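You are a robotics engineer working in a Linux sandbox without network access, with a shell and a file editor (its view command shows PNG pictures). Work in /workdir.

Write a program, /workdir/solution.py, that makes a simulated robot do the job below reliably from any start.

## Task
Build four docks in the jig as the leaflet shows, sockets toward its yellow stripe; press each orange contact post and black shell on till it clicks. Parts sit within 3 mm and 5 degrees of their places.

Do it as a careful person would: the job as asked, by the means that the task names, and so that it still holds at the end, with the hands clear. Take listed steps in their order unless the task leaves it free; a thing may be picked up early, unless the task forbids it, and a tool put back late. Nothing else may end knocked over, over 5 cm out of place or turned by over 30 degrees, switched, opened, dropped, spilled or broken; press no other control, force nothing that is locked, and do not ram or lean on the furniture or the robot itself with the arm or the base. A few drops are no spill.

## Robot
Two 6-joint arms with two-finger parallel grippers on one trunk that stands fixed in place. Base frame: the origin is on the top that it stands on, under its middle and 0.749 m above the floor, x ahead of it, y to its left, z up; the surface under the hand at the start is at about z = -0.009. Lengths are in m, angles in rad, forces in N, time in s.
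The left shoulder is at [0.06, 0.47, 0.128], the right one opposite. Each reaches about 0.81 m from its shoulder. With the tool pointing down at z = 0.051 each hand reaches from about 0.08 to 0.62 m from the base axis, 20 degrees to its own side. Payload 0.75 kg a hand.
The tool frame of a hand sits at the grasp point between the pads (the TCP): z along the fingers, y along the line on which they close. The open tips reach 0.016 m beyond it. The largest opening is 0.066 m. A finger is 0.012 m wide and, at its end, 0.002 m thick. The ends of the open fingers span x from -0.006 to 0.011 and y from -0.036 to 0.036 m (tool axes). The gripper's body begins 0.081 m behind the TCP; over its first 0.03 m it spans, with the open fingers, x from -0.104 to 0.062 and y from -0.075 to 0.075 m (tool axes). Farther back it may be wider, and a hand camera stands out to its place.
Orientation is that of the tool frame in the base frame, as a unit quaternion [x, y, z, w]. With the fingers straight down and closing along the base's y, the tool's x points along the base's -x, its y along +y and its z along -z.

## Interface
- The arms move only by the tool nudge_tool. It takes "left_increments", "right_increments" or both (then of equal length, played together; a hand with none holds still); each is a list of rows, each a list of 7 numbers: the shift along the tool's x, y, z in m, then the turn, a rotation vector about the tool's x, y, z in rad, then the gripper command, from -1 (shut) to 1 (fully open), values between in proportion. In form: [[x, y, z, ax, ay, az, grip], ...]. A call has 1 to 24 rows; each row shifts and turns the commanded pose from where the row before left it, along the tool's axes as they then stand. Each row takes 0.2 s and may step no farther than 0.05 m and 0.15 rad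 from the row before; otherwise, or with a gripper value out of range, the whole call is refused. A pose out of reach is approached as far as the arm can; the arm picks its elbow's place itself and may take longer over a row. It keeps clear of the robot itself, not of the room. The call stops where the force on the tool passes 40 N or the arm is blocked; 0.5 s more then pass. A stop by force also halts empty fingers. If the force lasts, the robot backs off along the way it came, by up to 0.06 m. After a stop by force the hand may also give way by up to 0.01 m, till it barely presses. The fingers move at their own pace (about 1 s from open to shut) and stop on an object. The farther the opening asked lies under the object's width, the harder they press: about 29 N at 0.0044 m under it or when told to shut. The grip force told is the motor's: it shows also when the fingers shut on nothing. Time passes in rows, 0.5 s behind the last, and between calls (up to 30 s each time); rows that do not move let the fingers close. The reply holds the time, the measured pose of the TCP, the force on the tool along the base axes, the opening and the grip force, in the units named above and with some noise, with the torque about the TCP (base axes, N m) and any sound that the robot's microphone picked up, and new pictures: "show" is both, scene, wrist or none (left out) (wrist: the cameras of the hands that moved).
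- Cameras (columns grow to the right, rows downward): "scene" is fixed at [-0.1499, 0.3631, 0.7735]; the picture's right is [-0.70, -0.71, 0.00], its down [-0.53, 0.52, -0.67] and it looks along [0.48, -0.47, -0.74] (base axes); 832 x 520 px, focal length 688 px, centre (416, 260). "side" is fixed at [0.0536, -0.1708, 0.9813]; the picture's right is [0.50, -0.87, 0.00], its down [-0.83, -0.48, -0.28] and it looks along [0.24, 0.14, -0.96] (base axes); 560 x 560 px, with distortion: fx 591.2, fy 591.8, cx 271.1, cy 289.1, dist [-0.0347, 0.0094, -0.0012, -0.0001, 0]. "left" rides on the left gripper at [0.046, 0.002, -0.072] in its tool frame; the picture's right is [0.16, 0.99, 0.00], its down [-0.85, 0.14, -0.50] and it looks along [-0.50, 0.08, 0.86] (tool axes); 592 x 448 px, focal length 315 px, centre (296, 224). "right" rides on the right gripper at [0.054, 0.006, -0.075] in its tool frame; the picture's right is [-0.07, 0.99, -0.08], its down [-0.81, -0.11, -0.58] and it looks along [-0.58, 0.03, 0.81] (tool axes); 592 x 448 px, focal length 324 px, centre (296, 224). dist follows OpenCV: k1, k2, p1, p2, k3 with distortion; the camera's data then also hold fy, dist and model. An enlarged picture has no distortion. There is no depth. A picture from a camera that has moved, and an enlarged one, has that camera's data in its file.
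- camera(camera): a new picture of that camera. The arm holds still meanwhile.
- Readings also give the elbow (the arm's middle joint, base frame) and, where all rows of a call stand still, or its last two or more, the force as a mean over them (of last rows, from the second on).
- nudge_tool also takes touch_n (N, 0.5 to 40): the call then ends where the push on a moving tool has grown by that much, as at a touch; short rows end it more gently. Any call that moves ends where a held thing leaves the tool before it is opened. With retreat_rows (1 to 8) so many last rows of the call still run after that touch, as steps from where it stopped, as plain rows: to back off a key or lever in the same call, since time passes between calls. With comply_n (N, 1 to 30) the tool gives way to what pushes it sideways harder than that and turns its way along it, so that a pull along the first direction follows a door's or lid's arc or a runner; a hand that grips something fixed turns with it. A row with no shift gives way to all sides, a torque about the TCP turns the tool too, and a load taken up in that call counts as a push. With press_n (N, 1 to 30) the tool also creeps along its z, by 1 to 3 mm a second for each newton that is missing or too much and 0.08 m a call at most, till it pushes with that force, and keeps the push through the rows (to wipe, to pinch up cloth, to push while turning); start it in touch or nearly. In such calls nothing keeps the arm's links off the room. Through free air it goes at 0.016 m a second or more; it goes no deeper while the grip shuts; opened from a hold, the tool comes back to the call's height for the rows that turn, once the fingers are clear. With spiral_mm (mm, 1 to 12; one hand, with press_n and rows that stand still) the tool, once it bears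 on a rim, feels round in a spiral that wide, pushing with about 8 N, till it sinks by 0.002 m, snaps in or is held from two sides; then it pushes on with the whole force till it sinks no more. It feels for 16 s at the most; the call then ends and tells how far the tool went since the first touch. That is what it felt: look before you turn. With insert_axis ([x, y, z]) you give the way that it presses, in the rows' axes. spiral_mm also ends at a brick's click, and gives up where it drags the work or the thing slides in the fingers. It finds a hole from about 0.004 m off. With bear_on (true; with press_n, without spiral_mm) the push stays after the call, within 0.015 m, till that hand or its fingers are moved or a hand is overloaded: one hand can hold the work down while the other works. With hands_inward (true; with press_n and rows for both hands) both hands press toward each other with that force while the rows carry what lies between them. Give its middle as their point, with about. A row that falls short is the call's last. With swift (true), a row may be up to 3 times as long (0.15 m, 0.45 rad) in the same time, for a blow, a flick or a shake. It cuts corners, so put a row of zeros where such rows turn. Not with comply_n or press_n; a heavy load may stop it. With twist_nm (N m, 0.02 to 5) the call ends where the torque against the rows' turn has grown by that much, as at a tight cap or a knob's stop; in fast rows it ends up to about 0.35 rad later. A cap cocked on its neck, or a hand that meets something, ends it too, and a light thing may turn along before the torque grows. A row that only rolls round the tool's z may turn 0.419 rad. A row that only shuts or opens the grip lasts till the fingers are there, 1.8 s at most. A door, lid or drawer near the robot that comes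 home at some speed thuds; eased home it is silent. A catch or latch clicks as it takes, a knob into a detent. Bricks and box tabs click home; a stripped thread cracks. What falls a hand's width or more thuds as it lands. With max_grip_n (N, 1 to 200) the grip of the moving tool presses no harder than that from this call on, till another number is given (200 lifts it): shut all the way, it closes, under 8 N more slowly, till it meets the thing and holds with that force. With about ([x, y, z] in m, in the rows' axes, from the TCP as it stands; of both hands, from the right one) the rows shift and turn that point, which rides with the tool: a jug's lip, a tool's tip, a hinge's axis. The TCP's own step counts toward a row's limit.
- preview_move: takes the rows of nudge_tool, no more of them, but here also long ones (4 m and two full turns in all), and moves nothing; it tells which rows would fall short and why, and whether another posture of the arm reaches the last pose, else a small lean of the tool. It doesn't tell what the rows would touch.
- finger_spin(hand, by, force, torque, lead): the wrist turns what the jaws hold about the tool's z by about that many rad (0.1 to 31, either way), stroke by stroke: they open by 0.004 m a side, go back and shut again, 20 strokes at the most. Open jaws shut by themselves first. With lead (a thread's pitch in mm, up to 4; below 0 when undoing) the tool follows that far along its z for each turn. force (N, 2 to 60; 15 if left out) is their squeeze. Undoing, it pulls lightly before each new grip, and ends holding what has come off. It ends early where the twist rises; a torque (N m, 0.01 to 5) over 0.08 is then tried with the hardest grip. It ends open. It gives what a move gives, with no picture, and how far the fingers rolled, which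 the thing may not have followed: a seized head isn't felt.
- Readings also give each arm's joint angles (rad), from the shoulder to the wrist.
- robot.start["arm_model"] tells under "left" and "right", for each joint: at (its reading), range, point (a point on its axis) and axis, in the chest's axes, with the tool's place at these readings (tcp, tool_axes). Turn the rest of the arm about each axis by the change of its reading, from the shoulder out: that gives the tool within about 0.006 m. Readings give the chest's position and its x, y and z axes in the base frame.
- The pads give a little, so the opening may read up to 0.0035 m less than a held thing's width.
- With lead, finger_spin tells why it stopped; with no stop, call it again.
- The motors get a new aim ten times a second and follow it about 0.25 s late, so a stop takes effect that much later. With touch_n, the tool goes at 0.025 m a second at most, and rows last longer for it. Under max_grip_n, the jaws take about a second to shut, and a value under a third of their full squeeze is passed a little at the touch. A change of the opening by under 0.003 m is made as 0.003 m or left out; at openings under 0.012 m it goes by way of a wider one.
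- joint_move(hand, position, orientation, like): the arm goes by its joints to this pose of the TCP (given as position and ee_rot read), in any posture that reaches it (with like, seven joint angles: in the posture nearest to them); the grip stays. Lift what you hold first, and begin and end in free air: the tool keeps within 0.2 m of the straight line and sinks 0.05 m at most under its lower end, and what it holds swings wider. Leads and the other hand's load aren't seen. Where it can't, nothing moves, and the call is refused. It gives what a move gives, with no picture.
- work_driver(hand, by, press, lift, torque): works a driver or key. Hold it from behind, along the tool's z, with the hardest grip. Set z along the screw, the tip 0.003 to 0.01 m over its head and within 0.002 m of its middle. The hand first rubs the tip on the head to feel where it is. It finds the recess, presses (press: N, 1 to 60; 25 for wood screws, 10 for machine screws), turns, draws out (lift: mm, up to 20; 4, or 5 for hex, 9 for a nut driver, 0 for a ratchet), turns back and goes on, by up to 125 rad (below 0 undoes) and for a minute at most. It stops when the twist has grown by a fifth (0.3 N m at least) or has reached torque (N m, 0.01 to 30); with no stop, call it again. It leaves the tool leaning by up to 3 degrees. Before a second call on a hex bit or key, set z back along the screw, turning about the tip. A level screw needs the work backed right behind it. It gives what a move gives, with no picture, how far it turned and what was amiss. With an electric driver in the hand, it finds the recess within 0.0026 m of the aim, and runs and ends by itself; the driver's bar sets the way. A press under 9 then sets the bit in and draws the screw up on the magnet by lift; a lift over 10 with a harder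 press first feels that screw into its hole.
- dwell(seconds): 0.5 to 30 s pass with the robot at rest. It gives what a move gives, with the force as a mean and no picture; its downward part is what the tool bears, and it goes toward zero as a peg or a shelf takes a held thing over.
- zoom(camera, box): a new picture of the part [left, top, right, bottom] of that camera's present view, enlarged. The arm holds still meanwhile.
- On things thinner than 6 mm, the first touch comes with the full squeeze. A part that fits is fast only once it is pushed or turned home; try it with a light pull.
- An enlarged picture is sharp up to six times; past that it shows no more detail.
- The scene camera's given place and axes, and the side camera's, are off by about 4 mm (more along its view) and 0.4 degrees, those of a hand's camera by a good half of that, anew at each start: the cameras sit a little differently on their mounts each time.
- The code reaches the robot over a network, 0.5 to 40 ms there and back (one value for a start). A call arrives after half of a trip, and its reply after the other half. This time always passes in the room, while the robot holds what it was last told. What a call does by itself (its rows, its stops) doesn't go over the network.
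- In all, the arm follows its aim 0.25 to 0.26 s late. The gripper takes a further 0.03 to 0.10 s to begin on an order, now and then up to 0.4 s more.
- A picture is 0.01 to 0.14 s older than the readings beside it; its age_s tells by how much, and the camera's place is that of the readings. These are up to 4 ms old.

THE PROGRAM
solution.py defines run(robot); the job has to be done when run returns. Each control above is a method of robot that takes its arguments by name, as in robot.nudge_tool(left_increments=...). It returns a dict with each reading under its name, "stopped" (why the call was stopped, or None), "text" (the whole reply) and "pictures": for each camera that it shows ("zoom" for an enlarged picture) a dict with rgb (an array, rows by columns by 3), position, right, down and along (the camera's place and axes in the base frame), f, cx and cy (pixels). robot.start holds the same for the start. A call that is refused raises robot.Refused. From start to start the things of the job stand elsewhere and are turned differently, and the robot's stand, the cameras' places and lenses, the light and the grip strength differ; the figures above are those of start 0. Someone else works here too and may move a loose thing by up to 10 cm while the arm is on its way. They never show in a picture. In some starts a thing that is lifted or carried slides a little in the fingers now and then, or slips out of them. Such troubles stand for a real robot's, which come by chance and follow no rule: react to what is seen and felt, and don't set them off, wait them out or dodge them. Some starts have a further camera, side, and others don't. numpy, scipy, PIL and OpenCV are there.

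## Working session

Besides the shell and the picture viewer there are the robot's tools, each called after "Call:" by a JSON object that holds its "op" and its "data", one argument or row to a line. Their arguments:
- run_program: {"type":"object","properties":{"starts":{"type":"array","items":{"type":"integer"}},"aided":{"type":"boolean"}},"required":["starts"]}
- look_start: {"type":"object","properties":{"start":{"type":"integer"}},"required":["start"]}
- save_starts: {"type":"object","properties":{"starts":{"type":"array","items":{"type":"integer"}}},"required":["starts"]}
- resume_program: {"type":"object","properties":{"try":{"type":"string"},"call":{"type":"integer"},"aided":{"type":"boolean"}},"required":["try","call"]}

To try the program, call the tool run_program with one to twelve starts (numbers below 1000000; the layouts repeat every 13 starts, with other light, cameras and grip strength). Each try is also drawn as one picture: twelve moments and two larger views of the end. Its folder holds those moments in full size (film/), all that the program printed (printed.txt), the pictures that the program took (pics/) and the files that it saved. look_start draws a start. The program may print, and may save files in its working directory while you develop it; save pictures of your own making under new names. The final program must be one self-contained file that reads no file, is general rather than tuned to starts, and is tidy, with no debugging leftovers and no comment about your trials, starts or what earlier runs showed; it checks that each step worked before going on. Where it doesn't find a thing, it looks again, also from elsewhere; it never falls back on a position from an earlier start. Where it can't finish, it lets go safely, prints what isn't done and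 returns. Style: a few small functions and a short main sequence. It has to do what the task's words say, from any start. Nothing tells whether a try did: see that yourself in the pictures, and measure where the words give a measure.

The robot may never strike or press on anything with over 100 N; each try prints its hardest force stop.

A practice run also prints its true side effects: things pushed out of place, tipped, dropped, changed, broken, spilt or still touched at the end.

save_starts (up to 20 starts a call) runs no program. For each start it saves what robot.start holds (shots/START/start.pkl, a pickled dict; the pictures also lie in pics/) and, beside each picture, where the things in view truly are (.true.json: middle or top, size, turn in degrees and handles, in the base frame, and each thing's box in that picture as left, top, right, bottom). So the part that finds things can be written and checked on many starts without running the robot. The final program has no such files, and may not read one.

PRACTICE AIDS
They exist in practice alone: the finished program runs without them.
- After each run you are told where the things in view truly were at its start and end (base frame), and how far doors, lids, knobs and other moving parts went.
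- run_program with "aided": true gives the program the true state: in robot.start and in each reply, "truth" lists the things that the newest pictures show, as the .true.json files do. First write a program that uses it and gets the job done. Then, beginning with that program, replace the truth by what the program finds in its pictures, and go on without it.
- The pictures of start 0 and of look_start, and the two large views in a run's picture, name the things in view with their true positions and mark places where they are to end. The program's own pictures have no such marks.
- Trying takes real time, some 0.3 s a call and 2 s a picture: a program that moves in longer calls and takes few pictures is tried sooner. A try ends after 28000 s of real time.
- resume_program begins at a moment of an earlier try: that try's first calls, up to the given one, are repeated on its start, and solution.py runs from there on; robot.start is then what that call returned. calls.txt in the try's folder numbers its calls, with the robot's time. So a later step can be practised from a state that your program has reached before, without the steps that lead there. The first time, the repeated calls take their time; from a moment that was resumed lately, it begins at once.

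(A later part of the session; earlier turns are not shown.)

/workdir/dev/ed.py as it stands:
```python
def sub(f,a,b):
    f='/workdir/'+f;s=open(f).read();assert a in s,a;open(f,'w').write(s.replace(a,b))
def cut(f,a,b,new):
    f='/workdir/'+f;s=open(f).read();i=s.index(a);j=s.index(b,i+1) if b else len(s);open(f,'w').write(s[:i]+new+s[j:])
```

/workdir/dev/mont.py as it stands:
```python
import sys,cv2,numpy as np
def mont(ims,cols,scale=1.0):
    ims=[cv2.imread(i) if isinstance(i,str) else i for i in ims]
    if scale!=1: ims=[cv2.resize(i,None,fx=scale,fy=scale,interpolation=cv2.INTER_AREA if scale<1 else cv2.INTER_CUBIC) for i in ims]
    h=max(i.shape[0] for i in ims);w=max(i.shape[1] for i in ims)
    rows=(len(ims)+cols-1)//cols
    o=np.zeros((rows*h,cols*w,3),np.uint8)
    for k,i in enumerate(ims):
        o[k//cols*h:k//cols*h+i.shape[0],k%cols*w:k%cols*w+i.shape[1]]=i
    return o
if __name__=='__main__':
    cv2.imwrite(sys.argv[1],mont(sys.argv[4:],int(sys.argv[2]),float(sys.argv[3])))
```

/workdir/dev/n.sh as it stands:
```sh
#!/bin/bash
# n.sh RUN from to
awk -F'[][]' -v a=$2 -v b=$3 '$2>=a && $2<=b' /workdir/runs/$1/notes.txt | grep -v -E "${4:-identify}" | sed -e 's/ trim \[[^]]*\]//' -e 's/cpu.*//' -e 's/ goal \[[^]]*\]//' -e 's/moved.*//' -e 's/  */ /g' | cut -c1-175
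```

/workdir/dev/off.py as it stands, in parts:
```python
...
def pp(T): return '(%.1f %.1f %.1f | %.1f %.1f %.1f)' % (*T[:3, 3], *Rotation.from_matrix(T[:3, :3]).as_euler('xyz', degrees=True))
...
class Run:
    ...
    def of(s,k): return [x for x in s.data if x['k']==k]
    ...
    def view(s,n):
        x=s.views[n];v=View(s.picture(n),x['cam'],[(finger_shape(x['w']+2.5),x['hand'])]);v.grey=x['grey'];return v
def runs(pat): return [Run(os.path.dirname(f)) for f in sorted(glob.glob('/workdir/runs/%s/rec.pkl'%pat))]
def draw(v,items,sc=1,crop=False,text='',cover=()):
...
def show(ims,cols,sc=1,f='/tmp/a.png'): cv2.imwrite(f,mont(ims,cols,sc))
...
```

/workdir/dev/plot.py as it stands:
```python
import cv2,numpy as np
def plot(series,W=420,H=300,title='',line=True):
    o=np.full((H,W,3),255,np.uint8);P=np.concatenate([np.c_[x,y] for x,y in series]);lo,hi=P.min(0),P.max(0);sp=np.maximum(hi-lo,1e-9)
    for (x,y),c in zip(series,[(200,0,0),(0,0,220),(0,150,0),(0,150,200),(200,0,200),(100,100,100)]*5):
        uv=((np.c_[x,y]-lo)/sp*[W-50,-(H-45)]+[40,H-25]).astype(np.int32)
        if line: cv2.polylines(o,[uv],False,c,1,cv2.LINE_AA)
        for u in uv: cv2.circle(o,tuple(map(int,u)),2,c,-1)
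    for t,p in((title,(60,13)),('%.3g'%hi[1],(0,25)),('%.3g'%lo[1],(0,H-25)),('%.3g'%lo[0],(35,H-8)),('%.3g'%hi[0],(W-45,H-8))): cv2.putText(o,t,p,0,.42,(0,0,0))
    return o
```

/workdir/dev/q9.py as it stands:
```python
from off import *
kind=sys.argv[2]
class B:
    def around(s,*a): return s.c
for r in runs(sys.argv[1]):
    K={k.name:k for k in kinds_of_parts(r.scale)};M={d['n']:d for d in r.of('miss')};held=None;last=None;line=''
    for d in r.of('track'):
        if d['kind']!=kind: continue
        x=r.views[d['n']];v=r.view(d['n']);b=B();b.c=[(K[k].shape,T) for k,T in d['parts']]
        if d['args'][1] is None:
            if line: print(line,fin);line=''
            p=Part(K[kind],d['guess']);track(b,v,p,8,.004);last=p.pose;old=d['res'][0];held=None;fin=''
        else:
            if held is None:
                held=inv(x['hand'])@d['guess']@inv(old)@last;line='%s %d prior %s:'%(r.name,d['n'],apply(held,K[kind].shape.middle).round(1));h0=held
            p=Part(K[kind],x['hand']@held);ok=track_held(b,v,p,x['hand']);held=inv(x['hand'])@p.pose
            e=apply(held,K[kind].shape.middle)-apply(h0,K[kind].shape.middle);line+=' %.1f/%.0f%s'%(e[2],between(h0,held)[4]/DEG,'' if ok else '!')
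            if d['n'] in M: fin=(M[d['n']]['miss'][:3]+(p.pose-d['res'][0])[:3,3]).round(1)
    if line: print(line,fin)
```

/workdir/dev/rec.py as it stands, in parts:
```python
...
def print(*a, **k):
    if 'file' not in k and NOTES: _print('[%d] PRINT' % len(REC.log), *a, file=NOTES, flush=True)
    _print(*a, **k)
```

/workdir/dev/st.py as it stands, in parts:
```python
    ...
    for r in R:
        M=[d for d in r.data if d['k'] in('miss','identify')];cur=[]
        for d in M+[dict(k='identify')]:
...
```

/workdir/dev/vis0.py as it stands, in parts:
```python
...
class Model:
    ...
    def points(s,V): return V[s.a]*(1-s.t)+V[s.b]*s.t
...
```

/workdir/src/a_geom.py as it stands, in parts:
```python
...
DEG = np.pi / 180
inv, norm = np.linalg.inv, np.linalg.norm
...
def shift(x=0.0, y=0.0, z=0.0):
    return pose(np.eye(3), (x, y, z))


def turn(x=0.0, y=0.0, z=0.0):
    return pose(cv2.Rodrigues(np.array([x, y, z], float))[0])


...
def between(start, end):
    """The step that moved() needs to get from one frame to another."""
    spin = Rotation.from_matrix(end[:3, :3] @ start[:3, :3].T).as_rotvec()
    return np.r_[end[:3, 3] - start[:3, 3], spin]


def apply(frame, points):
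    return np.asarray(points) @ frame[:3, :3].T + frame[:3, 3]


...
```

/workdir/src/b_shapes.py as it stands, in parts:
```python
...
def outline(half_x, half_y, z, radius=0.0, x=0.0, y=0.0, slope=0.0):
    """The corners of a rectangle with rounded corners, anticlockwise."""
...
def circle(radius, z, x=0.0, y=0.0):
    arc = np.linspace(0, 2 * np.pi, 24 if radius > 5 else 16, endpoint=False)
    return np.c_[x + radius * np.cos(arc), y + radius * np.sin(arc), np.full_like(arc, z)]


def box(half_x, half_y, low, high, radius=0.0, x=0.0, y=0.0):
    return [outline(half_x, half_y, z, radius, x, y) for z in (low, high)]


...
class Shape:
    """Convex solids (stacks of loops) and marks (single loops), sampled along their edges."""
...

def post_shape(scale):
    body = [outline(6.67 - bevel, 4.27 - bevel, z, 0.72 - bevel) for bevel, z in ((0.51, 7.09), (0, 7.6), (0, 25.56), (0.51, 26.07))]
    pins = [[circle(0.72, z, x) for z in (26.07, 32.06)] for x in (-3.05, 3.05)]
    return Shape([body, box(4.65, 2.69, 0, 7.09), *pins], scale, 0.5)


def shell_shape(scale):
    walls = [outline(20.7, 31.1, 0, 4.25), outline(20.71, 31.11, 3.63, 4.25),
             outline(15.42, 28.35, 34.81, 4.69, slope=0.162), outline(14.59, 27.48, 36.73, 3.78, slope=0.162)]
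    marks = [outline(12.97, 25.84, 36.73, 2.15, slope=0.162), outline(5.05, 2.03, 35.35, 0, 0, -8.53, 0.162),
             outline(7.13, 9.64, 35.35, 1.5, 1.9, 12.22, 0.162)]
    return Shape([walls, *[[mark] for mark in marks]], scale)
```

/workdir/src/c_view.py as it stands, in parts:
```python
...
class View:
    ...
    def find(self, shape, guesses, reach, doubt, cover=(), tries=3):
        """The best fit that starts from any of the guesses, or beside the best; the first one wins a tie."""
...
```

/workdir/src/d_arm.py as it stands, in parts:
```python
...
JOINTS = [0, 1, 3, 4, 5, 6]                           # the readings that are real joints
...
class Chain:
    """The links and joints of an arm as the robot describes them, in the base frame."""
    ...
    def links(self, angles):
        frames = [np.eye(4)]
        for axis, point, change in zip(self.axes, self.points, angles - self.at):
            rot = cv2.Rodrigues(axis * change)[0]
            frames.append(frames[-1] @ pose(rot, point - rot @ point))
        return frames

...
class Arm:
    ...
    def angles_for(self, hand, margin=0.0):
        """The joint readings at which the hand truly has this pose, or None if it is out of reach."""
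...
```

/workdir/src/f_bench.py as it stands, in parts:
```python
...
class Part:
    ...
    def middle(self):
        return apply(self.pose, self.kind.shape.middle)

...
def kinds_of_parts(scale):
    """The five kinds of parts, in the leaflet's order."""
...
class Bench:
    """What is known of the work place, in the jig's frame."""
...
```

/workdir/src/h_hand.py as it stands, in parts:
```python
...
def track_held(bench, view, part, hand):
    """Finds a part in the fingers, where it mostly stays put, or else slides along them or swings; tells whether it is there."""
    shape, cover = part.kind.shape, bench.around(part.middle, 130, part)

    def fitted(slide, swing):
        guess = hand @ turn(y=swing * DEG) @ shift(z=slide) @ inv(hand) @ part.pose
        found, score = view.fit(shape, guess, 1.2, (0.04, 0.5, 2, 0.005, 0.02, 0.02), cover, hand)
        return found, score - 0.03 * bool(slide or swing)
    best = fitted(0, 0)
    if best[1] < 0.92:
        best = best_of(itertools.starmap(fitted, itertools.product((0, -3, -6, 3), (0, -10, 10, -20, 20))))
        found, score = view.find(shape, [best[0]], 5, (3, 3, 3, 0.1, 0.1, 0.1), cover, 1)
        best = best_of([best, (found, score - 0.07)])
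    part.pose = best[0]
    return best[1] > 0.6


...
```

```bash
cd /workdir/dev; cat > e.py <<'EOF'
from ed import *
cut('src/b_shapes.py','def post_shape','def shell_shape','''def post_shape(scale):
    body = [outline(6.6 - bevel, 4.23 - bevel, z, 0.71 - bevel) for bevel, z in ((0.5, 7.02), (0, 7.52), (0, 25.31), (0.5, 25.81))]
    pins = [[circle(0.71, z, x) for z in (25.81, 31.74)] for x in (-3.02, 3.02)]
    return Shape([body, box(4.6, 2.66, 0, 7.02), *pins], scale, 0.5)


''')
f='src/h_hand.py'
sub(f,'''        found, score = view.find(shape, [best[0]], 5''','''    if best[1] < 0.72:
        found, score = view.find(shape, [best[0]], 5''')
sub(f,'    return best[1] > 0.6\n','    return best[1] > 0.6 and best[1]\n')
sub('dev/q9.py',"between(h0,held)[4]/DEG,","ok*100,")
sub('dev/q9.py',"            if d['n'] in M","            if '%s:%d'%(r.name,d['n']) in sys.argv: ims.append(draw(v,[(K[kind].shape,p.pose)],2.5,crop=True))\n            if d['n'] in M")
sub('dev/q9.py',"kind=sys.argv[2]","kind=sys.argv[2];ims=[]")
EOF
python e.py; echo "if ims: show(ims,4)" >> q9.py;  python q9.py '021*' post 021/2:426 021/2:1059 021/1:502 021/2:1024 | cut -d' ' -f1,2,4- | sed 's/\[[^]]*\]://'
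```

```text
021/0 296  -0.5/94 -0.6/95 -0.5/95 -0.5/97 [-0.3  0.2  1.4]
021/0 490  0.1/93 0.1/93 0.0/90 0.0/93 0.1/90 0.0/92 [-0.1  0.1  1.5]
021/0 712  -0.9/91 -1.0/96 
021/0 745  -0.6/87 -0.5/97 
021/0 770  0.4/95 0.3/95 0.3/92 0.1/94 [-0.3 -0.2  2.3]
021/0 949  0.2/95 -0.4/95 
021/0 1007  -0.0/87 0.0/98 
021/0 1036  0.1/87 0.0/95 0.0/94 0.0/93 -0.0/91 0.1/96 [-0.3 -0.2  2.2]
021/1 272  -1.8/76 -1.4/82 -1.0/90 -1.0/94 -0.9/95 [-0.1  0.2  0. ]
021/1 502  -0.4/95 -2.0/89 -2.0/90 -2.1/90 -2.0/91 [-0.1  0.1  1. ]
021/2 253  0.4/89 0.3/83 0.2/82 0.2/82 0.4/84 [-0.1 -0.3  2.4]
021/2 426  -0.0/83 -0.0/87 -0.1/87 -0.0/86 [-0.2  0.1  1.4]
021/2 662  -0.2/85 -0.3/90 
021/2 698  0.4/84 0.2/85 
021/2 727  0.4/88 0.3/90 0.4/84 0.1/86 0.2/90 0.3/86 [-0.2  0.3  1.4]
021/2 959  -0.5/82 -0.9/88 
021/2 1024  -1.7/84 -1.8/84 
021/2 1059  0.5/73 0.3/84 0.2/85 0.3/86 -0.0/79 0.1/84 0.1/84 0.2/83 [-0.4 -0.1  2.5]
021/3 240  0.5/96 0.4/95 0.2/89 0.2/89 0.2/93 0.2/88 0.2/92 -0.1/95 [0.3 0.  1. ]
021/5 245  -1.1/96 -1.0/95 -1.1/97 -1.0/93 -0.9/93 -1.0/95 -0.9/93 -1.0/95 [0.1 0.5 0.4]
021/5 518  -0.2/91 -0.3/88 -0.4/90 -0.4/87 -0.4/90 -0.4/88 -0.4/91 -0.5/93 0.5/0! [-1.  -2.6  6.6]
021/5 595  -1.4/85 -1.3/86 
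021/5 631  -0.2/96 -0.2/89 
021/5 656  -0.2/90 -0.2/88 
021/5 692  0.3/94 0.2/88 
```

View /tmp/a.png

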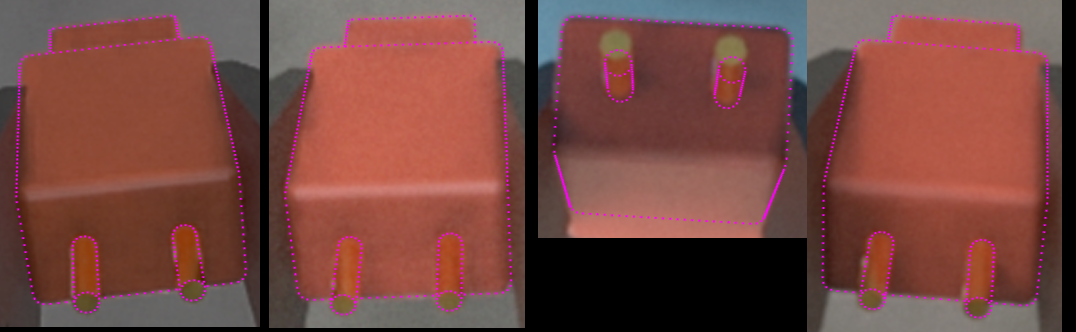

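```bash
cd /workdir/dev; sed -i 's/    return best\[1\] > 0.6 and best\[1\]/    return best[1] > 0.6/' ../src/h_hand.py; python - <<'EOF'
from off import *
for pat in ('021_start3','021_start4'):
    r=runs(pat)[0]
    for n in range(len(r.log)-6,len(r.log)):
        name,kw,k=r.log[n]
        if 'right_position' in k: print(n+1,list(kw)[0][:5],k['right_joint angles'],k['right_elbow'],k['right_position'],k['right_wrist_force'],(k['stopped'] or '')[:30])
    c=Chain(r.start['arm_model']['right'],(0,0,.128));print(c.limits.T,c.points[1])
Q={h:np.array([k[h+'_joint angles'] for r in runs('021*') for _,_,k in r.log if h+'_position' in k])[:,JOINTS] for h in('left','right')}
for h in Q: print(h,np.percentile(Q[h],[0,1,99,100],axis=0).T.tolist())
EOF
ls ../runs/021_start4/film/
```

```text
492 right [1.171, 0.194, 0.0, 1.382, -0.033, 1.539, 1.356] [0.105, -0.3632, 0.4111] [0.2303, -0.0845, 0.21] [-2.5, -5.2, -2.2] 
496 right [1.061, -0.216, 0.0, 1.859, -0.038, 1.466, 1.25] [0.057, -0.4761, 0.4339] [0.2125, -0.2122, 0.2132] [1.9, 5.0, 1.8] 
497 right [0.796, -0.534, 0.0, 2.173, -0.035, 1.555, 0.974] [-0.0113, -0.5431, 0.416] [0.1963, -0.341, 0.1971] [1.7, 1.0, -2.0] stopped in row 22 (right hand)
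[[-3.05 -1.82  0.03 -3.05 -1.83 -3.05]
 [ 3.05  1.22  3.11  3.05  2.2   3.05]] [  60. -470.  128.]
115 right [1.07, -0.496, 0.0, 2.119, -0.024, 1.524, 1.206] [0.0159, -0.5491, 0.42] [0.1642, -0.2897, 0.2049] [1.6, -0.8, -0.9] stopped in row 12 (right hand)
[[-3.05 -1.82  0.03 -3.05 -1.83 -3.05]
 [ 3.05  1.22  3.11  3.05  2.2   3.05]] [  60. -470.  128.]
left [[0.183, 0.188, 1.513619999999997, 1.726], [-0.562, -0.50774, 0.837659999999998, 0.949], [0.429, 0.75613, 2.230219999999999, 2.417], [-1.883, -1.04441, 0.2547399999999998, 0.394], [0.401, 0.59, 1.6640899999999992, 1.915], [-2.639, -1.58735, 1.6924799999999995, 2.246]]
right [[0.182, 0.188, 1.672, 1.719], [-0.534, -0.504, 0.946, 0.997], [0.457, 0.66013, 2.3156099999999995, 2.367], [-1.103, -0.96287, 0.747, 1.37], [0.424, 0.74591, 1.6296099999999996, 1.845], [-2.206, -2.108, 2.5913499999999994, 2.911]]
00_0s.png
01_22s.png
02_35s.png
03_58s.png
04_79s.png
05_99s.png
06_114s.png
07_141s.png
08_176s.png
09_210s.png
10_241s.png
11_279s.png
```

```bash
cd /workdir; python -c "
import cv2
a=cv2.imread('runs/021_start4/film.png');print(a.shape);cv2.imwrite('/tmp/a.png',cv2.resize(a,None,fx=.7,fy=.7,interpolation=cv2.INTER_AREA))"
```

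```text
(1000, 1280, 3)
```

View /tmp/a.png

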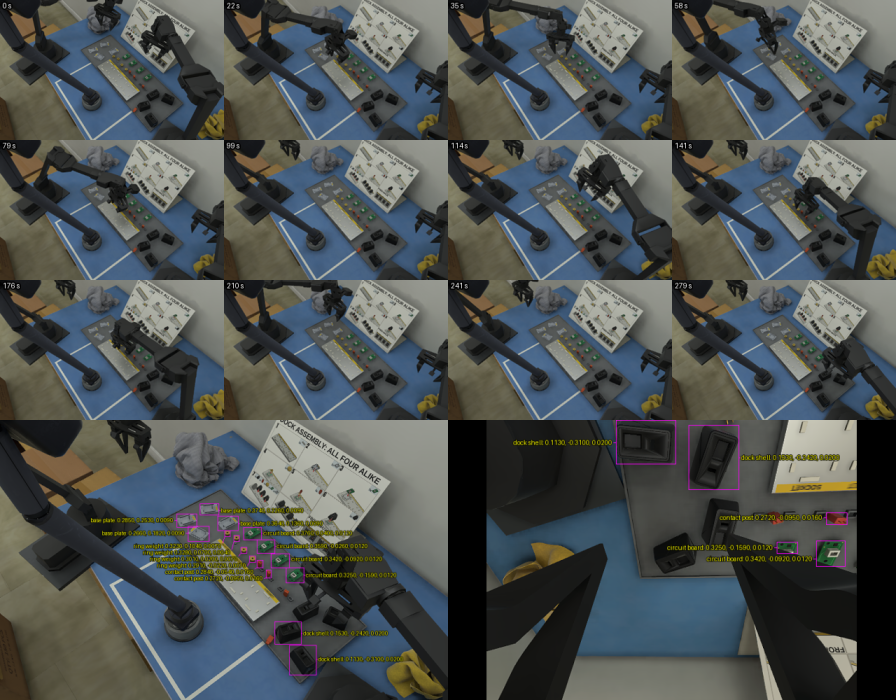

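```bash
cd /workdir/dev; python -c "
from off import *
show([cv2.imread('../runs/021_start%d/pics/000_scene.png'%s) for s in (3,4,0,1)],2,.8)"
```

```text
(no output)
```

View /tmp/a.png

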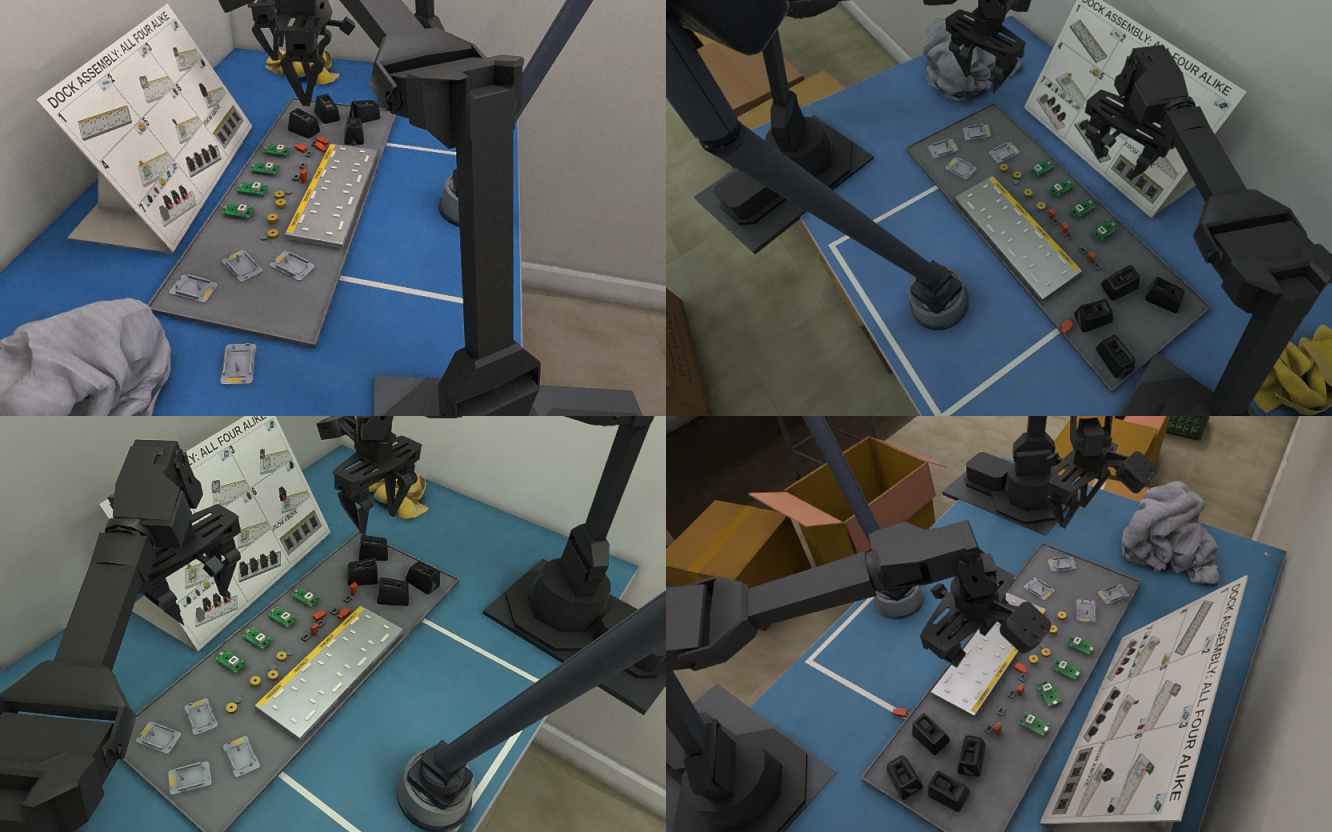

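```bash
cd /workdir/dev; cat >> off.py <<'EOF'
class FakeRobot:
    Refused=KeyError
    def __init__(s,start): s.start=start
def load(path):
    f=open(path,'rb');scale=pickle.load(f);g=globals();keep=g['Arm'],g['calibrate'];kinds=kinds_of_parts(scale)
    class U(pickle.Unpickler):
        def persistent_load(s,k): return None if k=='robot' else [x for x in kinds if x.name==k[5:]][0] if k.startswith('kind ') else g[k]
    d,extra=U(f).load();arms=list(d['arms']);g['Arm']=lambda *a:arms.pop(0);g['calibrate']=lambda a:scale
    b=Bench(None);g['Arm'],g['calibrate']=keep;b.__dict__.update(d);b.kinds=kinds;return b
def states(run): return sorted(glob.glob('/workdir/runs/%s/state_*.pkl'%run),key=lambda f:int(f.split('_')[-1][:-4]))
EOF
python - <<'EOF'
from off import *
for s in range(6):
    r=runs('021_start%d'%s)[0];b=load(states('021_start%d'%s)[0]);a=b.arms[1];c=a.chain
    def corner(q): return apply(a.base@c.links(q)[2],top)
    q=c.at.copy();q[1]=0;L=c.links(q)[2];top=apply(inv(L),c.points[1]+(0,0,300))
    X=[corner(np.array(k['right_joint angles'])[JOINTS])[0] for _,_,k in r.log if 'right_position' in k]
    print(s,'%.3f'%b.scale,'base',pp(a.base),'shoulder',apply(a.base,c.points[1]).round(),'max corner x %.0f last %.0f'%(max(X),X[-1]),'2nd %.0f'%sorted(X)[-2])
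    if s==4:
        for p in b.loose:
            if p.kind.name=='shell':
                print(pp(p.pose),[[round(corner(a.angles_for(shift(*p.middle[:2],z)@turn(y=-l*DEG)@turn(z=np.pi/2)))[0]) for z in (0,60,100)] for l in (0,10,20)])
EOF
```

```text
0 1.003 base (-86.2 -262.0 -14.7 | 0.0 0.0 83.1) shoulder [ 388. -259.  113.] max corner x 472 last 398 2nd 471
1 1.000 base (-15.8 -246.1 -17.8 | 0.0 0.0 86.6) shoulder [ 457. -214.  110.] max corner x 549 last 522 2nd 542
2 0.997 base (-101.0 -269.5 -15.8 | 0.0 0.0 84.1) shoulder [ 373. -258.  112.] max corner x 434 last 386 2nd 431
3 1.014 base (18.3 -230.9 -15.5 | 0.0 0.0 100.3) shoulder [470. -88. 113.] max corner x 596 last 596 2nd 586
4 1.003 base (28.3 -191.6 -14.6 | 0.0 0.0 104.0) shoulder [470. -20. 113.] max corner x 608 last 608 2nd 606
(276.2 140.2 -16.4 | 0.3 0.0 116.6) [[490, 521, 534], [469, 500, 515], [441, 474, 489]]
(225.5 7.5 -15.1 | 0.8 -0.3 162.8) [[503, 544, 561], [469, 507, 525], [432, 469, 487]]
(302.6 -13.1 -15.5 | -0.1 -0.3 -97.7) [[582, 625, 640], [540, 584, 602], [497, 542, 562]]
(207.9 91.4 -15.7 | -0.6 0.6 -10.2) [[469, 503, 519], [440, 473, 488], [408, 440, 456]]
5 1.051 base (-53.5 -267.5 -19.2 | 0.0 0.0 82.6) shoulder [ 420. -268.  109.] max corner x 482 last 408 2nd 476
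```

```bash
cd /workdir/dev; cat > ck.sh <<'EOF'
for d in /workdir/runs/$1; do echo -n "${d##*/}: "; awk '/PLAN/{k=substr($3,1,1)} /snap/{f=$6; sub(/\)/,"",f); printf "%s%s/%s ", k,$3,f} END{print ""}' $d/notes.txt; done
EOF
bash ck.sh '021*'; ./n.sh 021_start5 444 454; python - <<'EOF'
from off import *
for r in runs('021*'):
    print(r.name,[(n+1,k['heard']) for n,(_,_,k) in enumerate(r.log) if k.get('heard') and k['heard']!='snap'],sum(k.get('heard')=='snap' for _,_,k in r.log),[max(k.get(h+'_grasp_force',0) for _,_,k in r.log) for h in('left','right')])
EOF
```

```text
021_start0: p9/9 s12/14 p9/16 s15/21 p12/16 s12/17 p21/24 s15/18 
021_start1: p6/14 s15/19 p9/14 s12/19 
021_start2: p9/13 s9/19 p9/17 s12/12 p9/15 s12/17 p12/14 s15/20 
021_start3: p12/17 s12/20 
021_start4: 
021_start5: p9/15 s15/19 
[446] grip 0.0 got 16.6 (-70.8 166.5 -10.0 | 0.2 -8.3 19.2)
[448] track ring (-72.4 165.5 -6.3 | -0.7 -0.2 -11.8) 1.00 
[452] track ring (63.6 -105.1 -10.1 | 0.2 0.3 -1.1) 1.00 
021/0 [] 8 [29.8, 30.0]
021/1 [] 4 [23.6, 23.8]
021/2 [] 8 [33.7, 33.7]
021/3 [] 2 [25.7, 25.7]
021/4 [] 0 [0.2, 0.2]
021/5 [] 2 [33.5, 33.7]
```

```bash
cd /workdir/dev; cat > ids.py <<'EOF'
from off import *
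R=runs(sys.argv[1])
for k in ['plate','board','ring','post','shell']:
    s=sorted(round(d['res'][1]*100) for r in R for d in r.of('identify') if d['kind']==k);print(k,len(s),[x for x in s if 45<x<86])
m=[]
for r in R:
    S=shell_shape(r.scale)
    for d in r.of('identify'):
        if d['kind']=='shell' and d['ok']:
            v=r.view(d['n']);m.append(round(100*(d['res'][1]-v.find(S,[d['res'][0]@turn(z=np.pi)],10,(10,10,6,.2,.2,.2))[1])))
print(sorted(m))
EOF
python ids.py '021*'
```

```text
plate 90 [47, 50, 51, 53, 54, 54, 55, 56, 57, 57, 58, 61, 63, 65, 65, 69]
board 59 [61, 62]
ring 85 []
post 95 [81, 81, 82, 83, 83, 84, 84, 84, 85]
shell 54 [67, 76]
[-31, 11, 15, 16, 17, 17, 17, 17, 18, 19, 20, 20, 21, 21, 21, 22, 22, 22, 22, 23, 24, 25, 25, 26, 26, 26, 28, 28, 28, 28, 28, 29, 29, 29, 30, 30, 31, 31, 31, 31, 31, 32, 33, 33, 33, 33, 34, 34, 34, 35, 36, 39, 40, 43]
```

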